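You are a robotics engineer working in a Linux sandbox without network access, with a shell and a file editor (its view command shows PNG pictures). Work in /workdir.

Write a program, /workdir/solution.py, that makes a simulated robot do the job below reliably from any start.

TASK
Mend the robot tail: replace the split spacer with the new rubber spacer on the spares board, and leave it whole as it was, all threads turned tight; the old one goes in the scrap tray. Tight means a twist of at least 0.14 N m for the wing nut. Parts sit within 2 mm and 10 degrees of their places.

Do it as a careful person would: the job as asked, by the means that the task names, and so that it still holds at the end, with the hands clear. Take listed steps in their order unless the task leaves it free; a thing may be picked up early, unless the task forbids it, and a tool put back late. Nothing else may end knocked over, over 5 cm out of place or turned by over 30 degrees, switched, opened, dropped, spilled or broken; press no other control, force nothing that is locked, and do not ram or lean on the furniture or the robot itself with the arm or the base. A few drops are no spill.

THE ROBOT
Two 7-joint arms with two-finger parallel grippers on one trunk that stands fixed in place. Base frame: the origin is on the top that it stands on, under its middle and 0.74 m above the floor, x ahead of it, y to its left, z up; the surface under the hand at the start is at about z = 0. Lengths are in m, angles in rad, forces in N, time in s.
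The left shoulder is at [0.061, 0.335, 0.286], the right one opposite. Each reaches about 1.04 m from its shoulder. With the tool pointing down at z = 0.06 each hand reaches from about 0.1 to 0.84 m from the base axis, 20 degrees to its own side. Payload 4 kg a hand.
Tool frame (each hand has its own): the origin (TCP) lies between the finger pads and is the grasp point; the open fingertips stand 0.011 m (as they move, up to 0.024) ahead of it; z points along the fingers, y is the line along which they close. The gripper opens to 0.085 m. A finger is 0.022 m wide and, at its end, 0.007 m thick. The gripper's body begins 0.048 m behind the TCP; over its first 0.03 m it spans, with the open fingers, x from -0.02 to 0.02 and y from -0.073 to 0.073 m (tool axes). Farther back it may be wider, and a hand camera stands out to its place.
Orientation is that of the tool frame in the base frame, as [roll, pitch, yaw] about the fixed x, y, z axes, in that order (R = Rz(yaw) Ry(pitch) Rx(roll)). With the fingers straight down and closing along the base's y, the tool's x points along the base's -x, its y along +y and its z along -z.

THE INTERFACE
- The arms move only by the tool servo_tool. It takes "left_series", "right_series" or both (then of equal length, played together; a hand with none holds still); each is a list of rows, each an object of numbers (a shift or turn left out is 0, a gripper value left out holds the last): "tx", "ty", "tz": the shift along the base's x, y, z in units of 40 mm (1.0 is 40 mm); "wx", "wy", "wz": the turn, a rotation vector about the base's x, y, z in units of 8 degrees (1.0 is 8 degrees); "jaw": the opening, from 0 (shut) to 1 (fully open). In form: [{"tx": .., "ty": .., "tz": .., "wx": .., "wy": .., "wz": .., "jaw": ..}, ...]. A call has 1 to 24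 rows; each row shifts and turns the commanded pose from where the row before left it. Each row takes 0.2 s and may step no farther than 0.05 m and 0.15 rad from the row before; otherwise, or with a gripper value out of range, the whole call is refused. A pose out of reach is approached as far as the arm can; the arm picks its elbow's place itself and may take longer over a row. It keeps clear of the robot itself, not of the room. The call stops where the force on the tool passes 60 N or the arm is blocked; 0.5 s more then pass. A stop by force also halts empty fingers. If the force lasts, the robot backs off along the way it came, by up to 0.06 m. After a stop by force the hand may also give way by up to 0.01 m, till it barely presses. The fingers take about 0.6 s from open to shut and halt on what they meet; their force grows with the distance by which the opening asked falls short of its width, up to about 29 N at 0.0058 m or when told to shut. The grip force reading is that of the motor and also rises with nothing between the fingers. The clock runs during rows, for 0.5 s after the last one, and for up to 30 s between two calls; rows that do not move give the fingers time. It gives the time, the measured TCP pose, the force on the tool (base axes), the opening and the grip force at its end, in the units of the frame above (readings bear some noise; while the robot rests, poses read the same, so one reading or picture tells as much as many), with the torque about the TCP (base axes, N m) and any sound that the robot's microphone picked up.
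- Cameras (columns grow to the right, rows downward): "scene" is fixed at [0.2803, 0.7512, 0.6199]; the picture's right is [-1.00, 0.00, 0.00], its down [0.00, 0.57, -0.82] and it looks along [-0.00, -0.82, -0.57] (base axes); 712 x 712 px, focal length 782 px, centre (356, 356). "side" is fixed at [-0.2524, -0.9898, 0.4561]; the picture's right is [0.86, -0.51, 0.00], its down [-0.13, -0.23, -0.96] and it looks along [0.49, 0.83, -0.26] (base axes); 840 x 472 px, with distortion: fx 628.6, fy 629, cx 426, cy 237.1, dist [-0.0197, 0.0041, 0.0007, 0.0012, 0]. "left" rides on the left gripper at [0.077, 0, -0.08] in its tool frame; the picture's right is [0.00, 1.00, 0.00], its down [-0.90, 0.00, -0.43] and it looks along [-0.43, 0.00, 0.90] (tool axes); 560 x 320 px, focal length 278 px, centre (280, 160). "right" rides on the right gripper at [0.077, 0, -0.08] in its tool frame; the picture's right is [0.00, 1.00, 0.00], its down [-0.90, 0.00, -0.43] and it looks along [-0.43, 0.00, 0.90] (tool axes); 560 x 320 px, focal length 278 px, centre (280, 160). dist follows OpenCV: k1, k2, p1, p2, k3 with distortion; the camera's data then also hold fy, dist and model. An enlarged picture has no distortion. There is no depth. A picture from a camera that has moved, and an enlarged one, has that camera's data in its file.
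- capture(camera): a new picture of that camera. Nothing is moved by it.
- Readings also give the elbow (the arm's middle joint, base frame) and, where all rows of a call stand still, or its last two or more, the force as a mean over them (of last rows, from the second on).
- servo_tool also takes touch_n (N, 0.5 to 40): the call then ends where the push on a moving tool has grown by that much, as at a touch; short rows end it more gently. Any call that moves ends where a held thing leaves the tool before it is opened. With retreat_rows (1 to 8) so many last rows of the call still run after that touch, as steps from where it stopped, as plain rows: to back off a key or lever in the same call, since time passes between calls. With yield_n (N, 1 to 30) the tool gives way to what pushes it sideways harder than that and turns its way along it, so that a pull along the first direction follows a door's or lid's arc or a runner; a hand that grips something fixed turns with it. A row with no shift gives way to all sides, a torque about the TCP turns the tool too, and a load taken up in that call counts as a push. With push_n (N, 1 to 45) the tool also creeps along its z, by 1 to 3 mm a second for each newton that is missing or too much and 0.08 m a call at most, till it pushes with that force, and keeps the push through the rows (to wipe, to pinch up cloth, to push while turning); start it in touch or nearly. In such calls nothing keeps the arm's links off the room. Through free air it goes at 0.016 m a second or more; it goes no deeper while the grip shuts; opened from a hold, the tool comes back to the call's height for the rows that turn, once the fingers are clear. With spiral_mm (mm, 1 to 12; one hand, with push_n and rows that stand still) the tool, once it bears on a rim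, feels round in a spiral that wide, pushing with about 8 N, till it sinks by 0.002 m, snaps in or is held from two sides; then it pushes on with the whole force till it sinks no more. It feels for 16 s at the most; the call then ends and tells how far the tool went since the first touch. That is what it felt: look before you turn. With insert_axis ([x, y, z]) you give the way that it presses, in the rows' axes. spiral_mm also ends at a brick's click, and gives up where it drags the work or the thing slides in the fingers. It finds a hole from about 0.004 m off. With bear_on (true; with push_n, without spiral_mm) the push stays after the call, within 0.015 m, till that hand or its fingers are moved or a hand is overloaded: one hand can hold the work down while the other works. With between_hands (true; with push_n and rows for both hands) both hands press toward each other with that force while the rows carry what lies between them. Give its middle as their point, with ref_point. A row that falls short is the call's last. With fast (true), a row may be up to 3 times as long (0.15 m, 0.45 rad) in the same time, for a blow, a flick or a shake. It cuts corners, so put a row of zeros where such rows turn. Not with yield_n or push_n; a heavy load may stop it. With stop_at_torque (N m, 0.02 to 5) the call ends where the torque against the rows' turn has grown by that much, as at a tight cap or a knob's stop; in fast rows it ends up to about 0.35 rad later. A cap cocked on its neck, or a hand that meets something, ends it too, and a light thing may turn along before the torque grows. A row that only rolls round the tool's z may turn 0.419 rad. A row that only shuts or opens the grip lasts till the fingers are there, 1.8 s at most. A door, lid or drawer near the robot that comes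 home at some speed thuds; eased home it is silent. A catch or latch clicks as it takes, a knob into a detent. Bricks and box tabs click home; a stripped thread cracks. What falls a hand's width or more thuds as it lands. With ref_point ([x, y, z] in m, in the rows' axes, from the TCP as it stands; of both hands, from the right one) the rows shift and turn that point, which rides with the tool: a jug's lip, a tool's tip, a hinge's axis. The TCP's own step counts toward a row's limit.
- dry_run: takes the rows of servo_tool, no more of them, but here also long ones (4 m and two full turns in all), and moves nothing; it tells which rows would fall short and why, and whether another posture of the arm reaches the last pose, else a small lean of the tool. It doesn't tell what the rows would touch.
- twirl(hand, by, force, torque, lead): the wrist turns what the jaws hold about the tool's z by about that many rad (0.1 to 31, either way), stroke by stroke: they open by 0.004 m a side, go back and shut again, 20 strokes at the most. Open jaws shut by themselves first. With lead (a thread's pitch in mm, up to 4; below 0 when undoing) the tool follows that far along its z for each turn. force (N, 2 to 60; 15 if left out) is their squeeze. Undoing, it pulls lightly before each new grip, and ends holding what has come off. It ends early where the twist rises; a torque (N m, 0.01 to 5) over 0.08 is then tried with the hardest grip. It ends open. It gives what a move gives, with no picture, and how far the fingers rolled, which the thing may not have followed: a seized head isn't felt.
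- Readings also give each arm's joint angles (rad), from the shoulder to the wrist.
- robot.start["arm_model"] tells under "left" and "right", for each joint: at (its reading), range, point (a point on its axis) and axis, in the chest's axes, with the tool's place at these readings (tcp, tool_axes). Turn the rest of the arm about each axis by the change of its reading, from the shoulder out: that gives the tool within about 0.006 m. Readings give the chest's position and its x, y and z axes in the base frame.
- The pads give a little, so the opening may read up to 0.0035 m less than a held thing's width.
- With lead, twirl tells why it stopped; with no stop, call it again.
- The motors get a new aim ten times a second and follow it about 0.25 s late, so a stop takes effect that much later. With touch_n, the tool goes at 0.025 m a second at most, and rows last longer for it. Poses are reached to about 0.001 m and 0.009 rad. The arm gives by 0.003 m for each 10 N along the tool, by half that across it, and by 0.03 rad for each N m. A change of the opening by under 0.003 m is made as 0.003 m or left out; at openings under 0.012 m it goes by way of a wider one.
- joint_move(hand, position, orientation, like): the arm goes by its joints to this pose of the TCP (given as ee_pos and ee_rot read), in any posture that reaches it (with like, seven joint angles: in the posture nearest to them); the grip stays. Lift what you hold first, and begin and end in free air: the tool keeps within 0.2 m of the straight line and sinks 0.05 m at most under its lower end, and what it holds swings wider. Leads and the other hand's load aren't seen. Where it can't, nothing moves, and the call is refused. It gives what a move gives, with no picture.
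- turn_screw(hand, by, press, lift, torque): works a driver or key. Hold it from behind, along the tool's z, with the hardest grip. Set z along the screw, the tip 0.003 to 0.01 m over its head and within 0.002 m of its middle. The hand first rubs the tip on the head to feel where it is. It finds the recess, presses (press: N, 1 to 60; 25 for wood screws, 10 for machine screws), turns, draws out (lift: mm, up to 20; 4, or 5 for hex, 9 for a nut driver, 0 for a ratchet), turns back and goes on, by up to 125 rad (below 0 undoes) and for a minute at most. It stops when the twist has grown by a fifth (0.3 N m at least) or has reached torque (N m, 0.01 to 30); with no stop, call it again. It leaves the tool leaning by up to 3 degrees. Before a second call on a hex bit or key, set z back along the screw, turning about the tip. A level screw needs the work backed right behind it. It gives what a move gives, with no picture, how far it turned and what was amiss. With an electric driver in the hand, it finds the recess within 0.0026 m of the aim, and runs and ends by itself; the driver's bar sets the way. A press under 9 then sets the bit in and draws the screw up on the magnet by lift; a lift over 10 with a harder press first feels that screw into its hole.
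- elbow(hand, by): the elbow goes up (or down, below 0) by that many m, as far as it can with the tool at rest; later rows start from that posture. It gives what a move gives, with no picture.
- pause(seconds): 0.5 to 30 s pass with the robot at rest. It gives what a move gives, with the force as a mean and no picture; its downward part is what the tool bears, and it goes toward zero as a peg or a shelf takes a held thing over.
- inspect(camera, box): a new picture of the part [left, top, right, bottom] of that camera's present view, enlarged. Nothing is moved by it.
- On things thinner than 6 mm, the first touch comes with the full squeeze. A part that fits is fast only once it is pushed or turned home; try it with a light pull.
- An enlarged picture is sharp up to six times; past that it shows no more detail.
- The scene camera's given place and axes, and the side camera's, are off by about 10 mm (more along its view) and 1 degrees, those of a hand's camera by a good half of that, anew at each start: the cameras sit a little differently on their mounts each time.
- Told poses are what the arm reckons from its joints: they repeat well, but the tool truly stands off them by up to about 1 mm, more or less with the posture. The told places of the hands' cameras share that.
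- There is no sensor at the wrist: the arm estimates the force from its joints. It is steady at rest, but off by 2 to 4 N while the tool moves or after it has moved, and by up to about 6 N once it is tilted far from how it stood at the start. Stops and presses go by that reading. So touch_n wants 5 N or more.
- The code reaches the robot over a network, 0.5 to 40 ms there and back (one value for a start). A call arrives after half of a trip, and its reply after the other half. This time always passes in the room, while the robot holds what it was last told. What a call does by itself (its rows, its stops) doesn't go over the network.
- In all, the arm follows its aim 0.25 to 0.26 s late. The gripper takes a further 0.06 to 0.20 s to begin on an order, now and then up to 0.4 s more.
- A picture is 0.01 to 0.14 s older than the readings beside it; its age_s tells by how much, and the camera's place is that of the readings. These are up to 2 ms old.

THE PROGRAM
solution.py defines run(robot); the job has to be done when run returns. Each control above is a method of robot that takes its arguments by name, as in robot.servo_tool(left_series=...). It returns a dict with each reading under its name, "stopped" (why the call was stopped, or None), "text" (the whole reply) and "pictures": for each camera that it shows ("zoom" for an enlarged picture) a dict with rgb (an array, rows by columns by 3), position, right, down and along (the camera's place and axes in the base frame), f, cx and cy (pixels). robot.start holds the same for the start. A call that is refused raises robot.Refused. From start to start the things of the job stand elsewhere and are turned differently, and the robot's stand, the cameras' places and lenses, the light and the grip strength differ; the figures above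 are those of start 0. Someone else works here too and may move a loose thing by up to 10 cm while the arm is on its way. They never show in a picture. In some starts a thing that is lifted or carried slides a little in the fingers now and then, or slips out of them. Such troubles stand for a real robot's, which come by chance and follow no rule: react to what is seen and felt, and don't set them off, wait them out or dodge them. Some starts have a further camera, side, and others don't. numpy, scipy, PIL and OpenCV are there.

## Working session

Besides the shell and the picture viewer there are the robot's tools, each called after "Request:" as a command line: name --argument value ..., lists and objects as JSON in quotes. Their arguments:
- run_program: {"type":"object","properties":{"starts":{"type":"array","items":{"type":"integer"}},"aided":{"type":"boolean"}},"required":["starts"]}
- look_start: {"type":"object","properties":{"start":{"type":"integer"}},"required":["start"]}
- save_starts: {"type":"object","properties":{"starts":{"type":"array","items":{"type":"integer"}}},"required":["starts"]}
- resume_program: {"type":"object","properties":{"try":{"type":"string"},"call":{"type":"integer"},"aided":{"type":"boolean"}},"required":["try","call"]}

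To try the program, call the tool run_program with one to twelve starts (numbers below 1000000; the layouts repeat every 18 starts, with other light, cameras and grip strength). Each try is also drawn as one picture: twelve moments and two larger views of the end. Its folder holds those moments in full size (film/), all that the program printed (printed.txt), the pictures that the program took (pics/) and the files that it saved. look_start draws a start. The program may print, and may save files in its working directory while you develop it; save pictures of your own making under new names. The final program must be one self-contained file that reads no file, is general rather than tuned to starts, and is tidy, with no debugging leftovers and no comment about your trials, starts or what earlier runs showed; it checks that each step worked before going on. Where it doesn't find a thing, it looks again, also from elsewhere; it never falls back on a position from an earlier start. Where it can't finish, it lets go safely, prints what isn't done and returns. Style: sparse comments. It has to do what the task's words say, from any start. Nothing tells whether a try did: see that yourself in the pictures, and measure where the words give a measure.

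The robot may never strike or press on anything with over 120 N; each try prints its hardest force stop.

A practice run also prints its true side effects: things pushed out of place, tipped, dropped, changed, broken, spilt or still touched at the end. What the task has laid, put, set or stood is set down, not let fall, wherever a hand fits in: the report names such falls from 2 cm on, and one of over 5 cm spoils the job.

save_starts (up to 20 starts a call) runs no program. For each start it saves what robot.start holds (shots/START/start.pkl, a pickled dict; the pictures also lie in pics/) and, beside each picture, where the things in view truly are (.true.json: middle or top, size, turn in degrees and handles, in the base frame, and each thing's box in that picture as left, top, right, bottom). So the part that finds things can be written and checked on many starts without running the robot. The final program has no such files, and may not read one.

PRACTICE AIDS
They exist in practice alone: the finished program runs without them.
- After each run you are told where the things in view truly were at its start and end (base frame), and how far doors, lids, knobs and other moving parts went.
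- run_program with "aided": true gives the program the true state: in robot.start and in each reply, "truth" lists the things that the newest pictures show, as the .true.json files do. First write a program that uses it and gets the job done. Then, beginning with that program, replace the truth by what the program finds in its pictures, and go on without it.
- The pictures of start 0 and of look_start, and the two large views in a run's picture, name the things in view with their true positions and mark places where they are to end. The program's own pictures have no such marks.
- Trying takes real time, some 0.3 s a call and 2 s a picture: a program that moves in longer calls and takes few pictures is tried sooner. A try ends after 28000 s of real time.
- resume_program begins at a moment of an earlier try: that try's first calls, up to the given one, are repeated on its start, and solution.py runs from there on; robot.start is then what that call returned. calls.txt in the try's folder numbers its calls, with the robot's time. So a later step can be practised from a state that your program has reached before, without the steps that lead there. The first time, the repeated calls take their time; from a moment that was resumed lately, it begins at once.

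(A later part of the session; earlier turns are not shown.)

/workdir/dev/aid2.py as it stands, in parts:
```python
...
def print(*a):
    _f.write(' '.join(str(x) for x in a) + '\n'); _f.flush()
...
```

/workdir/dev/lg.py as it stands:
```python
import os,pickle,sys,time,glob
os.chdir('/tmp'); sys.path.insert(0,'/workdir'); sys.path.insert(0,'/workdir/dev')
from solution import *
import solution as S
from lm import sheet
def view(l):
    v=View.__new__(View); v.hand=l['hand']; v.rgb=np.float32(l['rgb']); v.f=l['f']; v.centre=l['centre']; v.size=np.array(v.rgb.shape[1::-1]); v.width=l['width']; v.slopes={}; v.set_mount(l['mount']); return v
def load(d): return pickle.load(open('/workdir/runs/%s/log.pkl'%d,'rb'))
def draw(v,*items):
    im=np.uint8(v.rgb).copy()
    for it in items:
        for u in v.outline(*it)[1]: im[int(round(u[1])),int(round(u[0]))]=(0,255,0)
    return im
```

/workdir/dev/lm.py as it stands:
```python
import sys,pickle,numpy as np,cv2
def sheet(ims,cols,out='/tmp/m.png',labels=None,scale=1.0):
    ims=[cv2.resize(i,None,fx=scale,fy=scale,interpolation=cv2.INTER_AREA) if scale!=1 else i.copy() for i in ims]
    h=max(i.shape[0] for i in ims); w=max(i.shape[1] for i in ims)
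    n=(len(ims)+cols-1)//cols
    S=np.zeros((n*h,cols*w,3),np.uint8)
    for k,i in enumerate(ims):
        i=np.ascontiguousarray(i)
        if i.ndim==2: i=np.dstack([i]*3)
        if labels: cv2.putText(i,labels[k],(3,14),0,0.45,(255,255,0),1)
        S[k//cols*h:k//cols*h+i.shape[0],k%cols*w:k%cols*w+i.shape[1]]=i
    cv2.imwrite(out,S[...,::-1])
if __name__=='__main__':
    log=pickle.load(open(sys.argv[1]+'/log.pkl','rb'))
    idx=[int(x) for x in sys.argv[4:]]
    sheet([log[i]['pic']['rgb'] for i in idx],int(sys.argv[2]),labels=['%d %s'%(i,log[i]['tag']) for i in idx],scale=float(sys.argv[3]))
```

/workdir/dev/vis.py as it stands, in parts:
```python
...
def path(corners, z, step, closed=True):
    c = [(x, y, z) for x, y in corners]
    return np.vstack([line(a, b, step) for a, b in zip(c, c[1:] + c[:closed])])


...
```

```bash
cd /workdir; sed -n 520,1005p dev/ctl.py
```

```text
        view = self.picture(part.points(), 0.016)
        if part.on_tail:
            T = self.fit(view, part, [part.pose], 0.008, (0.005, 0.005, 0.001, 0.02, 0.02, 0.2), [(ROD, self.stand)])
            if T is None or abs(T[2, 3] - part.pose[2, 3]) > 0.004:
                return False
            self.move_stand(pose(np.r_[T[:2, 3] - self.stand[:2, 3], 0]) @ self.stand)
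        else:
            T = self.fit(view, part, [part.pose], 0.012, (0.005, 0.005, 0.002, 0.05, 0.05, 0.2))
        if T is not None:
            part.pose = self.levelled(part, T)
        return T is not None

    def levelled(self, part, T):
        """A pose that is level within the measuring error, made exactly so."""
        if T[2, 2] < np.cos(0.09):
            return T
        middle = apply(T, part.shape.middle)
        return upright(middle, middle[2] - part.shape.middle[2], yaw_of(T))

    def see_hold(self):
        """Measure how the held part sits in the fingers."""
        part = self.held
        view = self.picture(part.points(self.arm.T @ self.in_hand), 0.014)
        was = view.hand @ self.in_hand
        pads = view.hand @ pose(Z * 0.018)
        slid = [pads @ pose(R=rot(Y * a)) @ inv(pads) @ raised(was, dz) for a in np.arange(-3, 4) * 0.17 for dz in (-0.004, 0, 0.005)]
        fits = []
        for shape in (SPACER, SQUEEZED) if part.shape is SPACER else (part.shape,):
            score, T = locate(view, shape, [was], 0.003, part.leeway((0.004, 0.004, 1e-4, 0.005, 0.005, 0.15)))
            fits.append((score + 0.05, T))
            fits.append(locate(view, shape, slid, 0.008, part.leeway((0.004, 0.004, 0.003, 0.1, 0.1, 0.2)), keep=5))
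        score, T = max(fits, key=lambda fit: fit[0])
        note('   fits', np.array([f[0] for f in fits]))  #DEV
        if not self.looks_right(view, part, score, T):
            self.unload()
            raise Mishap('the %s was not seen in the fingers' % part.name)
        note('hold', part.name, (inv(view.hand) @ T)[:3, 3] - self.in_hand[:3, 3], np.degrees(rotvec((inv(was) @ T)[:3, :3])))  #DEV
        self.in_hand = inv(view.hand) @ T

    def find_on_rod(self, part):
        if any(p.on_tail and p is not part and p.seat >= part.seat for p in self.parts):
            return False
        self.hover(self.stand[:3, 3], 0.25)
        self.see_stand()
        heights = np.r_[np.arange(part.seat, ROD_TOP, 0.004), ROD_TOP]
        yaws = np.arange(0, part.period, PI / 8) if part.period else [0]
        view = self.picture(np.vstack([part.points(raised(self.stand, z)) for z in heights[[0, -1]]]))
        guesses = [self.stand @ upright((0, 0), z, yaw) for z in heights for yaw in yaws]
        T = self.fit(view, part, guesses, 0.001, (0.001, 0.001, 0.003, 0.05, 0.05, 0.2), [(ROD, self.stand)])
        if T is None or norm(T[:2, 3] - self.stand[:2, 3]) > 0.003 or T[2, 3] < part.seat - 0.003:
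            return False
        part.pose, part.on_tail = self.levelled(part, T), True
        return True

    def candidates(self, view, part):
        """Places of patches in a whole picture that have about the part's colour and size."""
        label = self.table.labels(view, self.known_things(view, part))
        mask = label == ORANGE if part.orange else (label == GREY) | (label == OTHER)
        places = []
        for blob in blobs(morph(morph(mask, cv2.MORPH_CLOSE, 3), cv2.MORPH_OPEN, 2), 8):
            P = view.ground(np.argwhere(blob)[:, ::-1].astype(float), 0.01)
            around = label[morph(blob, cv2.MORPH_DILATE, 15) & ~blob]
            if 0.012 < np.ptp(P, axis=0).max() < 0.08 and np.isin(around, (WOOD, BOARD, TRAY, UNSEEN)).mean() > 0.45:
                places.append(P.mean(0))
        return places

    def find(self, part, views=()):
        """Look for a part: on the rod, round its last place, then all over the table."""
        last = None if part.pose is None else part.middle
        if last is not None and norm(last[:2] - self.stand[:2, 3]) < 0.03 and self.find_on_rod(part):
            return
        part.on_tail, tried = False, []
        tail = self.stand[:3, 3]
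        lookouts = [] if last is None else [last]
        lookouts += [tail + d for d in ((0, 0.12, 0), (0, -0.12, 0), (0.1, 0.25, 0), (0.05, -0.28, 0))] + [np.array((0.25, y, 0)) for y in (0.2, -0.1)]
        for source in list(views) + lookouts:
            if not isinstance(source, View):
                try:
                    self.hover(source, 0.28)
                except Mishap:
                    continue
                source = self.map_table()
            places = self.candidates(source, part)
            note('candidates', np.array(places)); sketch(source, 'seek')  #DEV
            for p in sorted(places, key=lambda p: 0 if last is None else norm(p - last)):
                if any(norm(p - q) < 0.02 for q in tried) or norm(p[:2] - self.arm.shoulder[:2]) > 0.75:
                    continue
                tried.append(p)
                self.hover(p, 0.12)
                view = self.picture(p + np.array([-X, X, -Y, Y]) * 0.025, 0.015)
                T = self.fit(view, part, part.rests(p), 0.018, (0.005, 0.005, 0.003, 0.1, 0.1, 0.2))
                if T is not None:
                    part.pose = self.levelled(part, T)
                    return
        raise Mishap('the %s is not to be found' % part.name)

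    def see_tray(self):
        """The middle of the tray's floor, with x along its length."""
        for attempt in range(3):
            cells = GRID[self.table.outline(TRAY)]
            if len(cells):
                self.hover(cells.mean(0), 0.24)
                view = self.map_table()
                label = self.table.labels(view, self.known_things(view)[-5:])
                for blob in blobs(morph(label == TRAY, cv2.MORPH_CLOSE, 5), 1000)[:1]:
                    rim = view.ground(np.argwhere(blob)[:, ::-1].astype(float), 0.027)
                    centre, size, angle = cv2.minAreaRect(np.float32(rim[:, :2]))
                    note('tray', centre, size, angle); sketch(view, 'tray')  #DEV
                    if min(size) > 0.08 and max(size) > 0.1:
                        return upright(centre, 0.004, np.radians(angle) + PI / 2 * (size[1] > size[0]))
            if attempt or not len(cells):
                for view in self.survey():
                    self.table.note(view, self.known_things(view))
        raise Mishap('the scrap tray is not to be found')

    # ------------------------------------------------------------ taking and setting down

    def seats(self, part):
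        """The poses that a part may have on the tail, each with its cost."""
        turns = [0] if part.period == 2 * PI else TURNS
        cost = lambda turn: 2 * abs(wrap(turn, PI / 2)) if part.shape is SPACER else 0.3 * abs(turn) if part.period else 0
        return [(cost(turn), self.stand @ upright((0, 0), part.seat, turn)) for turn in turns]

    def goals(self, part, place):
        """Some of the poses in which a part may end, to judge its grips by."""
        if place == self.put_on:
            return [T for _, T in self.seats(part)[::3]]
        tray = GRID[self.table.outline(TRAY)]
        return [upright(tray.mean(0), 0, turn) for turn in TURNS[::3]] if place == self.scrap and len(tray) else []

    def approach(self, part, goals=()):
        """Bring the open hand over a part and measure it from there; gives the grip."""
        for _ in range(3):
            later = lambda G: min([self.arm.strain(goal @ G) for goal in goals] + [5]) if goals else 0
            options = [(cost + later(G), part.pose @ G) for cost, G in part.grips()]
            T = self.choose(options, self.terrain(part, not part.on_tail), part.width)
            was = part.pose
            self.travel(at_height(T, 0.245) if part.on_tail else raised(T, 0.055))
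            self.arm.jaws(part.width + 0.014)
            if not self.see(part):
                self.find(part)
            elif norm(part.pose[:3, 3] - was[:3, 3]) < 0.006 and norm(rotvec((inv(was) @ part.pose)[:3, :3])) < 0.12:
                return inv(was) @ T
        raise Mishap('the %s does not stay in its place' % part.name)

    def descend(self, T):
        """Lower the open fingers round a part."""
        self.arm.move(at_height(T, self.arm.aim[2, 3]))
        if self.arm.feel(T[2, 3] + 0.008) > 0.003:
            raise Mishap('something is under the fingers')
        self.arm.settle(raised(T, 0.006))
        if self.arm.feel(T[2, 3], step=0.003) > 2.5 * MM:
            raise Mishap('something is under the fingers')

    def holds(self, part):
        return -0.0045 < self.arm.width - part.width < 0.0015 and self.arm.squeeze > 3

    def take(self, part, goals):
        arm = self.arm
        if part is self.nut and part.on_tail:
            self.spin_nut(2 * PI * max(1, round((THREAD_START - part.pose[2, 3]) / PITCH) + 0.3))
        grip = self.approach(part, goals)
        self.descend(part.pose @ grip)
        arm.jaws(part.width - 0.0045 if part.shape is SPACER else 0)
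        note('gripped', part.name, arm.width, arm.squeeze, (inv(part.pose @ grip) @ arm.T)[:3, 3], arm.force)  #DEV
        if not self.holds(part):
            raise Mishap('the fingers missed the %s' % part.name)
        if not part.period:
            part.pose = part.pose @ upright((0, 0), 0, swing_twist(grip)[1])
        self.held, self.in_hand = part, inv(arm.T) @ part.pose
        self.in_hand[1, 3] -= apply(self.in_hand, part.shape.middle)[1]
        if part.on_tail:
            self.draw_off(part)
        else:
            arm.move(raised(arm.aim, 0.04), step=0.012)

    def draw_off(self, part):
        arm, start, load = self.arm, self.arm.aim, self.arm.force[2]
        clear = start[2, 3] + ROD_TOP + 0.012 - part.pose[2, 3]
        if part is self.tip:
            arm.push(raised(start, 0.012), step=0.004)
            free = arm.force[2] > load - 8
        else:
            free = arm.feel(clear, force=8) < 0.004
        note('drawn', free, arm.force, arm.text[-40:])  #DEV
        if not free:
            arm.feel(start[2, 3])
            self.release()
            raise Mishap('the %s sticks on the rod' % part.name)
        part.on_tail = False
        arm.move(at_height(arm.aim, clear + 0.01), step=0.015)

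    def release(self, spread=0.014):
        self.held.pose = self.arm.T @ self.in_hand
        width, self.held = self.held.width, None
        self.arm.jaws(width + spread)

    def set_down(self, place, spread=0.014):
        """Lower the held part from over its place till the ground bears it, and let go."""
        arm, part = self.arm, self.held
        self.travel(raised(place @ inv(self.in_hand), 0.05))
        self.see_hold()
        goal = place @ inv(self.in_hand)
        goal = raised(goal, max(0, place[2, 3] - apply(goal, finger_points(arm.width))[:, 2].min()))
        arm.move(raised(goal, 0.04))
        short = arm.feel(goal[2, 3] - 0.004, force=6, step=0.004, slack=0.007)
        note('set down', part.name, short - 0.004, arm.force)  #DEV
        if short > 0.008:
            raise Mishap('something is under the %s' % part.name)
        self.release(spread)
        part.pose = self.levelled(part, part.pose)
        arm.move(raised(arm.aim, 0.055), step=0.02)

    def unload(self):
        """Let go just over the bare table, however the part may sit in the fingers."""
        arm, part = self.arm, self.held
        self.in_hand = inv(part.grip(0))
        goal = self.free_spot(part) @ inv(self.in_hand)
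        self.travel(raised(goal, 0.05))
        arm.feel(goal[2, 3], force=6, step=0.004, slack=0.007)
        for spread in (0.001, 0.004):
            arm.jaws(part.width + spread)
        self.release()
        arm.move(raised(arm.aim, 0.055), step=0.02)

    def free_spot(self, part):
        room, H = self.table.room(), self.terrain()
        reach = distance_to(self.arm.shoulder)
        for other in self.loose_parts():
            room = np.minimum(room, distance_to(other.middle) - (0.04 if other is self.new else 0.022))
        tail = distance_to(self.stand[:3, 3])
        cost = tail + 4 * np.maximum(0, 0.055 - room) + 2 * np.maximum(0, 0.3 - reach) + 2 * np.maximum(0, reach - 0.6)
        cost[(room < 0.038) | (tail < 0.135) | (reach < 0.255) | (reach > 0.7) | (GRID[..., 0] < 0.135)] = np.inf
        options, now = [], self.arm.twist(self.arm.aim)
        for _ in range(5):
            best = np.unravel_index(cost.argmin(), cost.shape)
            poses = [upright(GRID[best], 0, turn) @ inv(self.in_hand) for turn in TURNS]
            options += [(10 * cost[best] + 0.1 * abs(self.arm.twist(T) - now), T) for T in poses]
            cost[distance_to(GRID[best]) < 0.04] = np.inf
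        return self.choose(options, H - 0.003, part.width) @ self.in_hand

    def lay_aside(self, part):
        for _ in range(3):
            place = self.free_spot(part)
            goal = place @ inv(self.in_hand)
            self.travel(at_height(goal, 0.2) @ pose(-0.02 * X))
            self.map_table()
            if self.table.room()[distance_to(place[:3, 3]) < CELL].max() > 0.033:
                break
        self.set_down(place)
        if not self.see(part):
            self.find(part)

    def scrap(self, part):
        tray = self.tray = self.see_tray()
        poses = [tray @ upright((0, 0), 0, turn) @ inv(self.in_hand) for turn in TURNS]
        H = self.terrain()
        H[(abs(apply(inv(tray), GRID)[..., :2]) < (0.049, 0.039)).all(-1)] = 0
        H[self.table.outline(TRAY) & (abs(apply(inv(tray), GRID)[..., :2]) > (0.06, 0.05)).any(-1)] = 0
        goal = self.choose([(3 * abs(T[:3, 1] @ tray[:3, 1]), T) for T in poses], H - 0.008, part.width - 0.006)
        self.set_down(goal @ self.in_hand, 0.008)
        if not self.see(part):
            self.find(part)

    # ------------------------------------------------------------ putting together

    def put_on(self, part):
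        arm = self.arm
        options = [(cost, seat @ inv(self.in_hand)) for cost, seat in self.seats(part)]
        seat = inv(self.stand) @ self.choose(options, self.terrain(tail=False), part.width) @ self.in_hand
        goal = lambda z, shift=0: at_height(pose(shift * np.ones(3)) @ self.stand @ seat, z) @ inv(self.in_hand)
        for forward, sideways in ((0, 0), (0, 0), (1.2, 0), (-1.2, 0), (0, 1.2), (0, -1.2)):
            ahead = np.cross(goal(0)[:3, 1], -Z)
            look = goal(ROD_TOP + 0.038, -0.035 * ahead)
            self.travel(look @ pose(R=rot(Y * max(0, -np.arcsin(look[2, 0])))))
            self.see_hold()
            if apply(inv(self.in_hand), finger_points(arm.width))[:, 2].min() < -1.5 * MM:
                self.lay_aside(part)
                raise Mishap('the %s has slid in the fingers' % part.name)
            self.see_rod()
            shift = (forward * ahead + sideways * goal(0)[:3, 1]) * MM
            arm.move(goal(ROD_TOP + 0.016, shift), step=0.02)
            arm.settle(goal(ROD_TOP + 0.004, shift), step=0.01)
            if self.press_tip(goal(part.seat)) if part is self.tip else self.slide_down(part, goal):
                part.on_tail = True
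                self.release()
                part.pose = at_height(self.stand @ seat, THREAD_START if part is self.nut else part.seat)
                arm.move(at_height(arm.aim, 0.245), step=0.02)
                if not self.see(part):
                    self.find(part)
                return
            arm.feel(goal(ROD_TOP + 0.015)[2, 3], force=10)
        raise Mishap('the %s does not go onto the rod' % part.name)

    def slide_down(self, part, goal):
        arm = self.arm
        rest = THREAD_START if part is self.nut else part.seat
        bottom = goal(rest)[2, 3] - 0.003
        above = arm.feel(bottom, force=6, step=0.004, slack=4.5 * MM) - 0.003
        note('slid', part.name, above, arm.force)  #DEV
        enough = 0.012 if part.shape is SPACER else 0.003
        for turn in (0.05, -0.1, 0.05):
            if above < enough - 1.5 * MM or rest + above > ROD_TOP - 0.003:
                break
            arm.push(self.stand @ upright((0, 0), 0, turn) @ inv(self.stand) @ arm.aim)
            above = arm.feel(bottom, force=9, step=0.003, slack=4.5 * MM) - 0.003
            note('slid', part.name, above, arm.force)  #DEV
        return above < enough

    def press_tip(self, home):
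        arm = self.arm
        for _ in range(2):
            arm.push(at_height(arm.aim, home[2, 3] - 0.006), step=0.003, touch_n=20)
            note('pressed', arm.T[2, 3] - home[2, 3], arm.force, arm.text[-60:])  #DEV
            if 'snap' in arm.text or arm.T[2, 3] < home[2, 3] + 1.5 * MM:
                return True
        return False

    # ------------------------------------------------------------ the wing nut

    def nut_hand(self, twist, dz=0.0):
        return hand_pose(np.r_[self.stand[:2, 3], self.nut.pose[2, 3] + dz + self.nut.tips + reach_of(self.nut.width)], twist)

    def grip_wings(self, direction):
        """Grip the wing tips where the wrist has room to turn this way; gives the twist and the room."""
        arm, nut = self.arm, self.nut
        first = arm.easy_twist(self.nut_hand(0)) - direction * 2.2
        twist = first + direction * ((direction * (yaw_of(nut.pose) + PI / 2 - first) + 0.02) % PI - 0.02)
        arm.jaws(0.05)
        arm.move(self.nut_hand(twist), turn=0.25)
        arm.settle(self.nut_hand(twist))
        arm.jaws(0)
        if abs(arm.width - nut.width) > 0.0015:
            raise Mishap('the fingers missed the wings')
        return twist, min(PI, 4.4 - abs(twist - first))

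    def turn_nut(self, twist, by):
        lead = by / (2 * PI) * PITCH
        self.arm.push(self.nut_hand(twist + by, lead * (2 if by < 0 else 1)))
        z = np.clip(self.nut.pose[2, 3] + lead, self.nut.seat, THREAD_START)
        self.nut.pose = upright(self.stand[:2, 3], z, twist + by - PI / 2)

    def spin_nut(self, angle):
        """Turn the nut on the rod, half a turn a stroke; above zero undoes it."""
        arm, direction = self.arm, np.sign(angle)
        grip = self.approach(self.nut)
        self.descend(self.nut.pose @ grip)
        while abs(angle) > 0.01:
            twist, room = self.grip_wings(direction)
            by = direction * min(room, abs(angle))
            self.turn_nut(twist, by)
            angle -= by
            note('stroke', angle / 2 / PI, arm.width, arm.torque, arm.force, arm.roll)  #DEV
        arm.jaws(0.05)
        arm.move(at_height(arm.aim, 0.245), step=0.02)

    def see_wings(self):
        """The yaws of the nut and of the stand, seen past the fingers."""
        view = self.picture(np.vstack([self.nut.points(), apply(self.stand, PLATE.marks[:, :3] * MM)]), 0.004)
        guesses = [self.nut.pose @ upright((0, 0), 0, yaw) for yaw in (0, 0.15, 0.3)]
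        T = self.fit(view, self.nut, guesses, 0.002, (0.002, 0.002, 5e-4, 1e-3, 1e-3, 0.2), [(ROD, self.stand)])
        score, stand = self.fit_plate(view, self.stand, (-0.2, -0.1, 0), 0.004)
        note('wings', score, np.degrees(yaw_of(stand)))  #DEV
        if T is None or score < 0.3:
            raise Mishap('the wing nut is not to be seen')
        self.nut.pose = upright(self.stand[:2, 3], self.nut.pose[2, 3], yaw_of(T))
        self.stand = upright(self.stand[:2, 3], 0, yaw_of(stand))
        return yaw_of(T), yaw_of(stand)

    def let_twist_go(self):
        """Open the fingers; gives the twist that they held till then."""
        held = self.arm.torque
        self.arm.jaws(0.05)
        return held - self.arm.torque

    def screw_down(self):
        arm, nut = self.arm, self.nut
        note('nut placed at', np.degrees(wrap(yaw_of(nut.pose) - yaw_of(self.stand))))  #DEV
        self.spin_nut(-2 * PI * 5.2)
        self.see_stand()
        self.descend(nut.pose @ self.approach(nut))
        stopped = False
        for _ in range(6):
            twist, room = self.grip_wings(-1)
            lag, stand = np.subtract(self.see_wings(), (twist, 0))
            for _ in range(int(room / 0.25)):
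                self.turn_nut(twist, -0.25)
                twist -= 0.25
                yaw, now = self.see_wings()
                note('  lag', np.degrees(wrap(yaw - twist - lag, PI)), np.degrees(wrap(now - stand)), arm.torque, arm.width)  #DEV
                stopped = wrap(yaw - twist - lag, PI) > 0.06 or wrap(now - stand) < -0.04
                if stopped:
                    break
            note('twist held', self.let_twist_go(), np.degrees(wrap(yaw_of(nut.pose) - yaw_of(self.stand))))  #DEV
            if stopped:
                break
        experiment(self)  #DEV
        arm.jaws(0.05)
        arm.move(at_height(arm.aim, 0.245), step=0.02)

    # ------------------------------------------------------------ the job

    def seated(self, part):
        rest = THREAD_START if part is self.nut else part.seat
        yaw = wrap(yaw_of(part.pose) - yaw_of(self.stand)) if part.period == 2 * PI else 0
        return part.on_tail and part.pose[2, 3] < rest + 1.8 * MM and part.pose[2, 2] > np.cos(0.14) and abs(yaw) < 0.14

    def in_tray(self, part):
        return self.tray is not None and not part.on_tail and (abs(apply(inv(self.tray), part.middle)) < (0.05, 0.04, 0.02)).all()

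    def recover(self):
        """Get clear after a mishap, keeping what is still held."""
        arm = self.arm
        arm.read(self.robot.pause(seconds=1.0))
        arm.aim = arm.T
        if self.held and not self.holds(self.held):
            self.release()
        elif not self.held:
            arm.jaws(max(arm.width, 0.05))
        if arm.aim[2, 3] < 0.245:
            arm.feel(0.25, force=12)

    def keep_trying(self, step, tries=8):
        for attempt in range(tries):
            try:
                return step(attempt)
            except (Mishap, self.robot.Refused) as mishap:
                note('MISHAP', repr(mishap))  #DEV
                last = mishap
                try:
                    self.recover()
                except Mishap:
                    pass
        raise last

    def bring(self, part, place, is_there):
        def step(attempt):
            if attempt and not self.held:
                self.find(part)
                if is_there(part):
                    return
            if not self.held:
                self.take(part, self.goals(part, place))
            place(part)
            if not is_there(part):
                raise Mishap('the %s did not end in its place' % part.name)
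        note('=== bring', part.name, place.__name__)  #DEV
        self.keep_trying(step)

    def prepare(self):
        right, left = self.other_arm, self.arm
        right.move(at_height(right.aim, 0.4))
        park = hand_pose((0.28, -0.62, 0.42), 0)
        right.move(hand_pose(park[:3, 3], swing_twist(right.aim)[1] + right.easy_twist(park) - right.easy_twist(right.aim)))
        left.move(at_height(left.aim, 0.4))
        left.read(self.robot.joint_move(hand='left', position=[0.22, 0.12, 0.4], orientation=[PI, 0, PI + 0.1], like=[0.9, -0.2, 0, 1.7, 0, 1.6, 2.2]))
        left.aim = left.T

        def step(attempt):
            views = self.survey()
            self.table = Table(views)
            self.calibrate(self.rough_stand(views))
            return views
        views = self.keep_trying(step, 3)
        self.tray = None
        for part in self.stack + [self.split]:
            part.pose, part.on_tail = raised(self.stand, part.seat), True
        for view in views:
            view.set_mount(self.mount)
            self.table.note(view, self.known_things(view), lasting=True)
        self.keep_trying(lambda attempt: self.find(self.new, views[:2 * (attempt == 0)]), 2)

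    def mend(self):
        self.prepare()
        for part in self.stack:
            self.bring(part, self.lay_aside, lambda p: not p.on_tail)
        self.bring(self.split, self.scrap, self.in_tray)
        for part in [self.new] + self.stack[::-1]:
            self.bring(part, self.put_on, self.seated)
            if part is self.nut:
                self.screw_down()
        self.arm.move(at_height(self.arm.aim, 0.32))


def run(robot):
    Job(robot).mend()
```

```bash
cd /workdir; cat dev/vis.py
```

```text
from itertools import product

import cv2
import numpy as np
from scipy.spatial.transform import Rotation

PI = np.pi
MM = 0.001
X, Y, Z = np.eye(3)


def pose(p=(0, 0, 0), R=np.eye(3)):
    T = np.eye(4)
    T[:3, :3], T[:3, 3] = R, p
    return T


def rot(v):
    return Rotation.from_rotvec(v).as_matrix()


def rotvec(R):
    return Rotation.from_matrix(R).as_rotvec()


def apply(T, P):
    return np.asarray(P) @ T[:3, :3].T + T[:3, 3]


def nudged(T, d):
    """T shifted by d[:3] and turned by d[3:], both in its own axes."""
    return T @ pose(d[:3], rot(d[3:]))


def upright(xy, z=0.0, yaw=0.0):
    return pose([xy[0], xy[1], z], rot(Z * yaw))


def yaw_of(T):
    return np.arctan2(T[1, 0], T[0, 0])


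def wrap(a, period=2 * PI):
    return (a + period / 2) % period - period / 2


inv = np.linalg.inv
norm = np.linalg.norm


# ---------------------------------------------------------------- shapes (drawn in mm)

def line(a, b, step):
    a, b = np.array(a, float), np.array(b, float)
    n = max(1, int(round(norm(b - a) / step)))
    P = a + np.outer((np.arange(n) + 0.5) / n, b - a)
    return np.c_[P, np.tile((b - a) / norm(b - a), (n, 1))]


def ring(r, z, step):
    a = np.linspace(0, 2 * PI, max(12, int(2 * PI * r / step)), endpoint=False)
    return np.c_[r * np.cos(a), r * np.sin(a), z + 0 * a, -np.sin(a), np.cos(a), 0 * a]


def path(corners, z, step, closed=True):
    c = [(x, y, z) for x, y in corners]
    return np.vstack([line(a, b, step) for a, b in zip(c, c[1:] + c[:closed])])


def square(h):
    return [(h, h), (-h, h), (-h, -h), (h, -h)]


def turned(profile):
    r, z = np.transpose(profile)
    return lambda P: np.hypot(P[..., 0], P[..., 1]) < np.interp(P[..., 2], z, r, -1, -1)


def box(low, high):
    return lambda P: ((P > low) & (P < high)).all(-1)


class Shape:
    """A solid about its z axis: marked edges, round flanks that give outlines, and what blocks the sight."""

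    def __init__(self, marks, flanks, solid, step=1.0, stretch=(1, 1, 1)):
        self.marks, self.flanks, self.solid, self.step = np.vstack(marks), flanks, solid, step
        self.unit = np.multiply(stretch, MM)
        self.middle = np.array([0, 0, (self.marks[:, 2].min() + self.marks[:, 2].max()) / 2 * MM])
        self.radius = norm(self.marks[:, :3] * MM - self.middle, axis=1).max()

    def edges(self, eye):
        eye = eye / self.unit
        E = [self.marks]
        for (r0, z0), (r1, z1) in self.flanks:
            c = (r0 + (eye[2] - z0) * (r1 - r0) / (z1 - z0)) / max(np.hypot(*eye[:2]), 1e-6)
            if abs(c) < 1:
                for a in np.arctan2(eye[1], eye[0]) + np.arccos(c) * np.array([-1, 1]):
                    d = np.array([np.cos(a), np.sin(a), 0])
                    E.append(line(d * r0 + Z * z0, d * r1 + Z * z1, self.step))
        E = np.vstack(E)
        return E[:, :3] * self.unit, E[:, 3:]

    def hides(self, P, eye):
        ray = (eye - P) / norm(eye - P, axis=1, keepdims=True)
        return self.solid(P[:, None] / self.unit + ray[:, None] * np.geomspace(0.4, 130, 48)[:, None]).any(1)


def fin_outline(r):
    root = np.sqrt(r * r - 5.3 ** 2)
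    return [(root, 5.3), (r + 13.1, 2), (r + 13.1, -2), (root, -5.3)]


def finned(r, z):
    disc, blade = turned([(r, z), (r, z + 16)]), box((0, -5.3, z), (r + 13.1, 5.3, z + 16))
    return lambda P: disc(P) | blade(P) & (abs(P[..., 1]) < 2 + (r + 13.1 - P[..., 0]) * 0.235)


def segment_shape(r):
    rims = np.vstack([ring(r + 0.08, 16, 1.2), ring(r + 0.08, 0, 2)])
    rims = rims[(rims[:, 0] < 0) | (abs(rims[:, 1]) > 5.3)]
    fin, body, hole = fin_outline(r), finned(r, 0), box((-4.3, -4.3, -1), (4.3, 4.3, 17))
    marks = [rims, path(fin, 16, 0.8, False), path(fin, 0, 2, False), path(square(4.3), 16, 0.7), path(square(4.3), 0, 0.7)]
    return Shape(marks, [((r, 0), (r, 16))], lambda P: body(P) & ~hole(P))


def spacer_shape(stretch=(1, 1, 1)):
    outer = [(15.3, 0), (16.5, 1.2), (16.5, 8.8), (15.3, 10)]
    inner = [(7.2, -0.01), (6, 1.2), (6, 8.8), (7.2, 10.01)]
    return Shape([ring(r, z, 1.2) for r, z in outer + inner], [outer[1:3]], lambda P: turned(outer)(P) & ~turned(inner)(P), 1.0, stretch)


def tip_shape():
    profile = [(8.9, 0), (9, 17), (2.5, 34)]
    return Shape([ring(8.9, 0, 0.7), ring(9, 17, 2), ring(2.5, 34, 0.4)], [profile[:2], profile[1:]], turned(profile), 0.7)


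def nut_shape():
    hub = [(6.95, 0), (6.95, 8), (6.4, 9)]
    bore = [(3.1, -1), (3.1, 8.4), (3.95, 9.01)]
    wing = box((4.9, -1.8, 3.6), (16.85, 1.8, 14.2))
    marks = [ring(6.95, 0, 1.5), ring(6.95, 8, 0.8), ring(6.4, 9, 0.7), ring(3.95, 9, 0.4)]
    for s in (-1, 1):
        marks.append(path([(4.9 * s, 1.8), (16.85 * s, 1.8), (16.85 * s, -1.8), (4.9 * s, -1.8)], 14.2, 0.7))
        marks.append(path([(7 * s, 1.8), (16.85 * s, 1.8), (16.85 * s, -1.8), (7 * s, -1.8)], 3.6, 1.5, False))
    return Shape(marks, [hub[:2]], lambda P: turned(hub)(P) & ~turned(bore)(P) | wing(P) | wing(P * [-1, 1, 1]))


def rod_shape():
    thread = [(3, 147), (3, 175.5), (2, 177)]
    bar = box((-4, -4, 20), (4, 4, 144))
    return Shape([ring(2, 177, 0.25), ring(3, 175.5, 0.5)], [((3, 164), (3, 175.5))], lambda P: turned(thread)(P) | bar(P), 0.6)


def plate_shape():
    sides = [line(rot(Z * a) @ (52, -46, z), rot(Z * a) @ (52, 46, z), 3) for a in np.arange(4) * PI / 2 for z in (0, 14)]
    column = turned([(31, 0), (31, 45), (20, 120), (16, 147)])
    return Shape(sides, [], lambda P: box((-52, -52, 0), (52, 52, 14))(P) | column(P))


def fins_shape(levels):
    bodies = [finned(r, z) for r, z in levels]
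    marks = [path(fin_outline(r), z + 16, 1, False) for r, z in levels]
    return Shape(marks, [], lambda P: np.any([body(P) for body in bodies], 0))


# ---------------------------------------------------------------- pictures

CAMERA = pose([0.0768, 0, -0.08], np.array([[0, -0.903, -0.4296], [1, 0, 0], [0, -0.4296, 0.903]]))


class View:
    """One picture of the hand camera, with the hand's pose and the camera's mount."""

    def __init__(self, picture, tcp, mount, width):
        axes = np.array([picture[k] for k in ('right', 'down', 'along')], float).T
        self.hand = pose(tcp, rot(rotvec(axes @ CAMERA[:3, :3].T)))
        self.rgb = np.asarray(picture['rgb'], np.float32)
        self.f, self.centre = picture['f'], np.array([picture['cx'], picture['cy']]) - 0.5
        self.size = np.array(self.rgb.shape[1::-1])
        self.width, self.slopes = width, {}
        self.set_mount(mount)

    def set_mount(self, mount):
        self.camera = self.hand @ mount
        self.eye = self.camera[:3, 3]

    def project(self, P):
        C = (P - self.eye) @ self.camera[:3, :3]
        return self.centre + self.f * C[..., :2] / np.maximum(C[..., 2:], 1e-3)

    def ground(self, uv, z):
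        ray = np.concatenate([(uv - self.centre) / self.f, np.ones_like(uv[..., :1], float)], -1) @ self.camera[:3, :3].T
        return self.eye + ray * (z - self.eye[2]) / np.minimum(ray[..., 2:], -1e-3)

    def inside(self, uv, margin=2):
        return ((uv > margin) & (uv < self.size - 1 - margin)).all(-1)

    def sample(self, image, uv):
        return cv2.remap(image, np.float32(uv).reshape(-1, uv.shape[-2], 2), None, cv2.INTER_LINEAR).reshape(uv.shape[:-1] + (-1,))

    def contrast(self, uv, n, blur):
        """How sharply the colour changes at these pixels along n rather than across it."""
        if blur not in self.slopes:
            r, g, b = cv2.GaussianBlur(self.rgb, (0, 0), blur).transpose(2, 0, 1)
            level = cv2.GaussianBlur(self.rgb.mean(2), (0, 0), 6)[..., None] + 25
            gy, gx = np.gradient(np.dstack([(r + g + b) / 3, 0.8 * (r - b), g - (r + b) / 2]), axis=(0, 1)) / level * blur * 2.5
            self.slopes[blur] = np.dstack([(gx * gx).sum(2), (gx * gy).sum(2), (gy * gy).sum(2)]).astype(np.float32)
        J = self.sample(self.slopes[blur], uv)
        along = J[..., 0] * n[..., 0] ** 2 + 2 * J[..., 1] * n[..., 0] * n[..., 1] + J[..., 2] * n[..., 1] ** 2
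        return np.sqrt(np.maximum(along, 0)) - np.sqrt(np.maximum(J[..., 0] + J[..., 2] - along, 0))

    def behind_fingers(self, P):
        tool = inv(self.hand)
        P, eye = apply(tool, P), apply(tool, self.eye)
        S = P[:, None] + (eye - P)[:, None] * np.linspace(0.01, 0.8, 40)[:, None]
        tips = reach_of(self.width)
        return ((abs(S[..., 0]) < 0.0115) & (abs(S[..., 1]) > self.width / 2) & (S[..., 2] < tips)
                & (abs(S[..., 1]) < self.width / 2 + 0.007 + 0.6 * (tips - S[..., 2]))).any(1)

    def outline(self, shape, T, others=()):
        """The shape's edge points that this picture should show: in its own frame, as pixels, and their normals."""
        eye = apply(inv(T), self.eye)
        P, along = shape.edges(eye)
        W = apply(T, P)
        uv = self.project(W)
        keep = self.inside(uv) & ~shape.hides(P, eye) & ~self.behind_fingers(W)
        for other, place in others:
            keep &= ~other.hides(apply(inv(place), W), apply(inv(place), self.eye))
        d = (self.project(apply(T, P + along * 1e-4)) - uv)[keep]
        return P[keep], uv[keep], d[:, ::-1] * [1, -1] / (norm(d, axis=1, keepdims=True) + 1e-9)

    def colour(self, P):
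        uv = self.project(P)
        return self.sample(self.rgb, uv[self.inside(uv)][None])[0] if self.inside(uv).any() else np.zeros((0, 3))


def reach_of(width):
    """How far the fingertips stand ahead of the TCP."""
    return np.interp(width, [0.017, 0.033, 0.038, 0.05, 0.085], [0.024, 0.023, 0.0225, 0.0208, 0.011])


def strength(c):
    c = np.maximum(c, 0)
    return c * c / (c * c + 0.05 ** 2)


def slide(view, shape, T, span, others=()):
    """The best level shift of T within span, and its score."""
    P, uv, n = view.outline(shape, T, others)
    if len(P) < 20:
        return 0.0, T
    middle = apply(T, shape.middle)
    reach = min(span * view.f / norm(middle - view.eye), 90)
    stride = max(2.0, reach / 16)
    steps = np.arange(-int(reach / stride), int(reach / stride) + 1) * stride
    shifts = np.stack(np.meshgrid(steps, steps), -1).reshape(-1, 2)
    few = np.linspace(0, len(P) - 1, min(len(P), 110)).astype(int)
    scores = strength(view.contrast(uv[few] + shifts[:, None], n[few], 2.0 if stride < 3.5 else 3.0)).mean(1)
    shift = view.ground(view.project(middle) + shifts[scores.argmax()], middle[2]) - middle
    return scores.max(), pose(shift) @ T


def matches(view, shape, T, reach, others=()):
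    """For each edge point, the nearest strong edge of the picture along its normal."""
    P, uv, n = view.outline(shape, T, others)
    if len(P) == 0:
        return P, uv, n, np.zeros(0), np.zeros(0)
    s = np.arange(-reach, reach + 0.1, 0.5)
    c = view.contrast(uv[:, None] + s[:, None] * n[:, None], n[:, None], 1.0)
    peak = np.zeros(c.shape, bool)
    peak[:, 1:-1] = (c[:, 1:-1] >= c[:, :-2]) & (c[:, 1:-1] > c[:, 2:])
    worth = np.sqrt(np.maximum(c, 0)) * peak * np.exp(-(s / reach) ** 2 * 1.5)
    k, rows = np.clip(worth.argmax(1), 1, len(s) - 2), np.arange(len(P))
    a, b, d = c[rows, k - 1], c[rows, k], c[rows, k + 1]
    off = s[k] + np.clip(0.25 * (a - d) / (a - 2 * b + d - 1e-9), -0.5, 0.5)
    return P, uv + off[:, None] * n, n, strength(b) * peak[rows, k], off


def misfit(view, T, found):
    P, uv, n = found[:3]
    return ((view.project(apply(T, P)) - uv) * n).sum(1)


def solve(errors, x, weight, scales):
    """Robust Gauss-Newton on pixel errors, with a unit prior on x."""
    for scale in scales:
        e = errors(x)
        J = np.array([errors(x + d) - e for d in np.eye(len(x)) * 1e-3]).T * 1e3
        w = 0.25 * weight / (scale ** 2 + e ** 2)
        x = x - np.linalg.solve(J.T @ (J * w[:, None]) + np.eye(len(x)), J.T @ (w * e) + x)
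    return x


def refine(view, shape, T, sigma, others=(), prior=None):
    """Fit the pose to the picture's edges; sigma tells how far each of its six values may stray from the prior."""
    sigma = np.array(sigma, float)
    prior = T if prior is None else prior
    D = inv(prior) @ T
    x = np.r_[D[:3, 3], rotvec(D[:3, :3])] / sigma
    for reach, scale in ((7, 3), (4, 1.5), (3, 1), (2.5, 0.7)):
        found = matches(view, shape, nudged(prior, x * sigma), reach, others)
        if len(found[0]) < 20:
            return 0.0, T
        x = solve(lambda x: misfit(view, nudged(prior, x * sigma), found), x, found[3], [scale] * 3)
    T = nudged(prior, x * sigma)
    _, _, _, weight, off = matches(view, shape, T, 2.5, others)
    return float((weight * np.exp(-(off / 1.2) ** 2)).mean()) if len(off) >= 20 else 0.0, T


def locate(view, shape, guesses, span, sigma, others=(), keep=3):
    """The best fit near any of the guessed poses: (score, pose)."""
    starts = sorted((slide(view, shape, T, span, others) for T in guesses), key=lambda s: -s[0])
    return max((refine(view, shape, T, sigma, others) for _, T in starts[:keep]), key=lambda s: s[0])
```

```bash
cd /workdir; for s in 8 10 11 13 14; do echo == $s; grep -a -E "CRASH" runs/020_start$s/out.txt | cut -c1-1000 | tail -c 420; done; ls runs/020_start14 | head -20
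```

```text
== 8
self)  #DEV     ~~~~~~~~~~^^^^^^   File "solution.py", line 1392, in experiment     note('EXP hub', last, w, w2, a, b, 'held', b - c, b - arm.torque, np.degrees(j.see_wings()))                                                                                  ~~~~~~~~~~~^^   File "solution.py", line 1200, in see_wings     raise Mishap('the wing nut is not to be seen') <run_path>.Mishap: the wing nut is not to be seen 
== 10
self)  #DEV     ~~~~~~~~~~^^^^^^   File "solution.py", line 1392, in experiment     note('EXP hub', last, w, w2, a, b, 'held', b - c, b - arm.torque, np.degrees(j.see_wings()))                                                                                  ~~~~~~~~~~~^^   File "solution.py", line 1200, in see_wings     raise Mishap('the wing nut is not to be seen') <run_path>.Mishap: the wing nut is not to be seen 
== 11
self)  #DEV     ~~~~~~~~~~^^^^^^   File "solution.py", line 1392, in experiment     note('EXP hub', last, w, w2, a, b, 'held', b - c, b - arm.torque, np.degrees(j.see_wings()))                                                                                  ~~~~~~~~~~~^^   File "solution.py", line 1200, in see_wings     raise Mishap('the wing nut is not to be seen') <run_path>.Mishap: the wing nut is not to be seen 
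== 13
self)  #DEV     ~~~~~~~~~~^^^^^^   File "solution.py", line 1392, in experiment     note('EXP hub', last, w, w2, a, b, 'held', b - c, b - arm.torque, np.degrees(j.see_wings()))                                                                                  ~~~~~~~~~~~^^   File "solution.py", line 1200, in see_wings     raise Mishap('the wing nut is not to be seen') <run_path>.Mishap: the wing nut is not to be seen 
== 14
self)  #DEV     ~~~~~~~~~~^^^^^^   File "solution.py", line 1392, in experiment     note('EXP hub', last, w, w2, a, b, 'held', b - c, b - arm.torque, np.degrees(j.see_wings()))                                                                                  ~~~~~~~~~~~^^   File "solution.py", line 1200, in see_wings     raise Mishap('the wing nut is not to be seen') <run_path>.Mishap: the wing nut is not to be seen 
calls.txt
film
film.png
log.pkl
map.png
out.txt
pics
printed.txt
sk
sk_001_t19_cal.jpg
sk_002_t20_cal.jpg
sk_003_t23_cal.jpg
sk_004_t27_cal.jpg
sk_005_t28_cal.jpg
sk_006_t28_seek.jpg
sk_007_t34_newspacer.jpg
sk_008_t41_tip.jpg
sk_009_t59_tip.jpg
sk_010_t65_tip.jpg
sk_011_t70_wingnut.jpg
```

```bash
cd /workdir; for s in 1 14 13; do echo == $s; awk '/nut placed/{f=1} f' runs/020_start$s/out.txt | grep -a -E "nut placed|stroke|twist held|EXP|fit wing|>>" | cut -c1-170 | awk 'NR<=14 || /twist|EXP|>>/' ; done; cat runs/020_start1/printed.txt | head -50
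```

```text
== 1
  592 nut placed at 0.2365
  599 fit wing nut True 0.7101 0 [0.2108,-0.0516,0.1554] [0.8137,0.4243] -70.76 err [-0.1,-0.6,-0.5] yaw -71.0 tilt 0
  617 stroke -4.7 0.0341 0.1 [3.5,2.0,0.3] 0.895
  630 stroke -4.2 0.0341 0.14 [0.0,-1.0,3.9] 1.257
  644 stroke -3.7 0.0341 0.13 [2.6,-0.3,3.3] 1.543
  658 stroke -3.2 0.0341 0.03 [0.3,-1.2,1.0] 1.663
  672 stroke -2.7 0.0341 0 [-0.7,-0.9,1.6] 1.681
  684 stroke -2.2 0.0341 0.09 [0.0,-0.7,0.6] 1.684
  698 stroke -1.7 0.0341 0.09 [3.6,0.5,3.0] 1.71
  712 stroke -1.2 0.0341 0 [-2.1,-2.7,3.5] 1.745
  727 stroke -0.7 0.0341 0 [-3.9,-2.2,0.5] 1.744
  740 stroke -0.2 0.0341 -0.01 [3.2,3.1,3.6] 1.754
  752 stroke 0 0.0341 -0.01 [0.9,-1.3,1.1] 0.12
  757 fit wing nut True 0.6314 0 [0.2109,-0.0513,0.1503] [0.5993,-0.6799] 35.73 err [-0.0,-0.4,0.4] yaw -144.0 tilt 0
  786 twist held 0.18 -21.93
  814 twist held -0.01 -13.53
  841 twist held 0.01 -5.37
  869 twist held 0.01 3.462
  894 twist held 0.13 15.32
  904 twist held 0.25 -170.5
  911 EXP tips 0.07 0.22 0.33 held 0.21 [115.7414,-72.0971]
  917 EXP tips 0.14 0.1 0.28 held 0.18 [115.7209,-72.1458]
  926 EXP hub 0.1 0.0139 0.0139 0.16 -0.03 held 0.07 0.08 [114.8017,-72.3127]
  932 EXP hub 0.25 0.0139 0.0136 0.04 0.07 held -0.01 0 [114.3935,-72.1928]
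  940 EXP hub 0.45 0.0139 0.0133 0.1 0.51 held 0.24 0.24 [111.4484,-72.2551]
  950 EXP hub 0.5 0.0139 0.0133 0.14 0.41 held 0.32 0.31 [106.4163,-72.3071]
  978    >> ['heard: snap']
== 14
  616 nut placed at 0.4329
  617 fit wing nut True 0.6646 0 [0.3561,0.0079,0.155] [-0.3083,0.1676] -150.7 err [1.1,0.9,-0.9] yaw 29.0 tilt 0
  636 stroke -4.886 0.034 -0.07 [0.5,0.3,2.3] 1.593
  650 stroke -4.386 0.034 -0.19 [-3.0,0.4,0.3] 1.967
  663 stroke -3.886 0.034 -0.24 [0.1,2.0,3.6] 1.99
  676 stroke -3.386 0.034 -0.15 [-0.6,-0.1,3.1] 2.002
  690 stroke -2.886 0.034 -0.09 [-4.2,-1.2,1.7] 2.028
  704 stroke -2.386 0.034 -0.07 [1.4,-1.1,-0.7] 2.037
  718 stroke -1.886 0.034 0.02 [-3.5,0.0,0.8] 2.059
  730 stroke -1.386 0.034 -0.1 [-3.3,0.3,0.6] 2.079
  743 stroke -0.8857 0.034 -0.19 [-0.2,0.2,-0.5] 2.087
  755 stroke -0.3857 0.034 -0.2 [-2.2,1.4,2.4] 2.121
  769 stroke 0 0.034 -0.11 [1.3,2.6,1.0] 1.508
  773 fit wing nut True 0.552 0 [0.3558,0.0079,0.1502] [0.3847,0.358] -44.22 err [0.8,0.9,0.3] yaw -45.0 tilt 0
  794 twist held 0.02 -127.6
  800 EXP tips 0.07 -0.16 -0.2 held 0 [74.9814,-151.4311]
  806 EXP tips 0.14 -0.23 -0.1 held -0.02 [65.4946,-151.31]
  816 EXP hub 0.1 0.0139 0.0139 -0.11 -0.09 held 0.03 0.03 [60.679,-151.3422]
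  824 EXP hub 0.25 0.0139 0.0139 -0.21 -0.03 held 0.02 0.04 [58.6452,-151.3372]
  837 EXP hub 0.45 0.0137 0.0137 -0.27 -0.24 held -0.05 -0.04 [57.0525,-151.2935]
== 13
  612 nut placed at 59.38
  618 fit wing nut True 0.5941 0 [0.2623,-0.057,0.1556] [0.5029,-0.0248] -63.97 err [-0.6,-0.0,-0.3] yaw -64.0 tilt 0
  635 stroke -4.7 0.034 0.08 [2.1,-1.1,0.7] 1.007
  648 stroke -4.2 0.034 0.08 [2.5,-0.3,1.6] 1.414
  661 stroke -3.7 0.034 0.1 [2.8,0.7,1.7] 1.422
  673 stroke -3.2 0.034 0.07 [1.8,0.0,0.9] 1.438
  685 stroke -2.7 0.034 -0.02 [2.4,-0.7,2.6] 1.454
  698 stroke -2.2 0.034 0.08 [2.9,-0.1,2.3] 1.473
  710 stroke -1.7 0.034 0.05 [2.5,-0.8,-0.6] 1.492
  723 stroke -1.2 0.034 -0.1 [1.5,0.0,2.3] 1.518
  736 stroke -0.7 0.034 0.07 [-1.6,1.9,1.4] 1.531
  750 stroke -0.2 0.034 0.16 [0.4,1.3,2.6] 1.555
  761 stroke 0 0.034 -0.02 [0.1,2.3,-0.5] -0.08
  766 fit wing nut True 0.5782 0 [0.2626,-0.0569,0.1499] [-0.2692,0.156] 42.95 err [-0.4,0.2,0.0] yaw -137.0 tilt 0
  791 twist held -0.06 38.06
  819 twist held 0.03 46.6
  846 twist held 0.11 54.1
  872 twist held 0.02 62.18
  898 twist held 0.19 72.04
  910 twist held 0.21 -109.5
  917 EXP tips 0.07 0 0.2 held 0.17 [123.9427,-123.2353]
  925 EXP tips 0.14 0.01 0.23 held 0.19 [126.2507,-123.2001]
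```

```bash
cd /workdir; cat start0/pics/000_scene.true.json 2>/dev/null | head -c 3000; ls start0/pics shots | head -30; python3 - <<'E'
import sys; sys.path.insert(0,'/workdir/dev')
from lg import *
L=load('020_start1')
print(L[-1]['truth'])
E
```

```text
shots:
0
1
10
11
12
13
14
15
16
17
2
3
4
5
6
7
8
9

start0/pics:
000_left.json
000_left.png
000_right.json
000_right.png
000_scene.json
000_scene.png
000_side.json
000_side.png
[{'name': 'tail stand', 'centre': [0.21, -0.051, 0.088], 'size': [0.104, 0.104, 0.177], 'yaw': -72.0, 'tilt': 0, 'foot_top_z': [0.0, 0.177]}, {'name': 'tail segment', 'centre': [0.212, -0.057, 0.036], 'size': [0.069, 0.056, 0.016], 'yaw': -72.0, 'tilt': 0, 'foot_top_z': [0.028, 0.044]}, {'name': 'rubber spacer', 'centre': [0.21, -0.051, 0.049], 'size': [0.033, 0.033, 0.01], 'yaw': -72.0, 'tilt': 0, 'foot_top_z': [0.044, 0.054]}, {'name': 'tail segment', 'centre': [0.212, -0.057, 0.062], 'size': [0.063, 0.05, 0.016], 'yaw': -72.0, 'tilt': 0, 'foot_top_z': [0.054, 0.07]}, {'name': 'rubber spacer', 'centre': [0.21, -0.051, 0.075], 'size': [0.033, 0.033, 0.01], 'yaw': -72.0, 'tilt': 0, 'foot_top_z': [0.07, 0.08]}, {'name': 'tail segment', 'centre': [0.212, -0.057, 0.088], 'size': [0.057, 0.044, 0.016], 'yaw': -72.0, 'tilt': 0, 'foot_top_z': [0.08, 0.096]}, {'name': 'rubber spacer', 'centre': [0.211, -0.051, 0.101], 'size': [0.033, 0.033, 0.01], 'yaw': -127.0, 'tilt': 0, 'foot_top_z': [0.096, 0.106]}, {'name': 'tail segment', 'centre': [0.212, -0.057, 0.114], 'size': [0.051, 0.038, 0.016], 'yaw': -73.0, 'tilt': 0, 'foot_top_z': [0.106, 0.122]}, {'name': 'rubber spacer', 'centre': [0.21, -0.051, 0.127], 'size': [0.033, 0.033, 0.01], 'yaw': -88.0, 'tilt': 0, 'foot_top_z': [0.122, 0.132]}, {'name': 'tail segment', 'centre': [0.213, -0.057, 0.14], 'size':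 [0.045, 0.032, 0.016], 'yaw': -73.0, 'tilt': 0, 'foot_top_z': [0.132, 0.148]}, {'name': 'wing nut', 'centre': [0.21, -0.051, 0.155], 'size': [0.034, 0.014, 0.015], 'yaw': 105.0, 'tilt': 0, 'foot_top_z': [0.148, 0.163]}, {'name': 'tail tip', 'centre': [0.211, -0.052, 0.183], 'size': [0.018, 0.018, 0.034], 'yaw': -73.0, 'tilt': 3, 'foot_top_z': [0.166, 0.201]}, {'name': 'split spacer', 'centre': [0.233, -0.219, 0.009], 'size': [0.033, 0.033, 0.01], 'yaw': 19.0, 'tilt': 0, 'foot_top_z': [0.004, 0.014]}, {'name': 'scrap tray', 'top': [0.234, -0.218, 0.004], 'size': [0.1, 0.08], 'yaw': -70.0}, {'name': 'scrap tray', 'centre': [0.234, -0.218, 0.015], 'size': [0.11, 0.09, 0.03], 'yaw': -70.0, 'tilt': 0, 'foot_top_z': [0.0, 0.03]}, {'name': 'tail leaflet', 'centre': [0.451, 0.009, 0.133], 'size': [0.42, 0.193, 0.265], 'yaw': -85.0, 'tilt': 0, 'foot_top_z': [0.0, 0.265]}]
```

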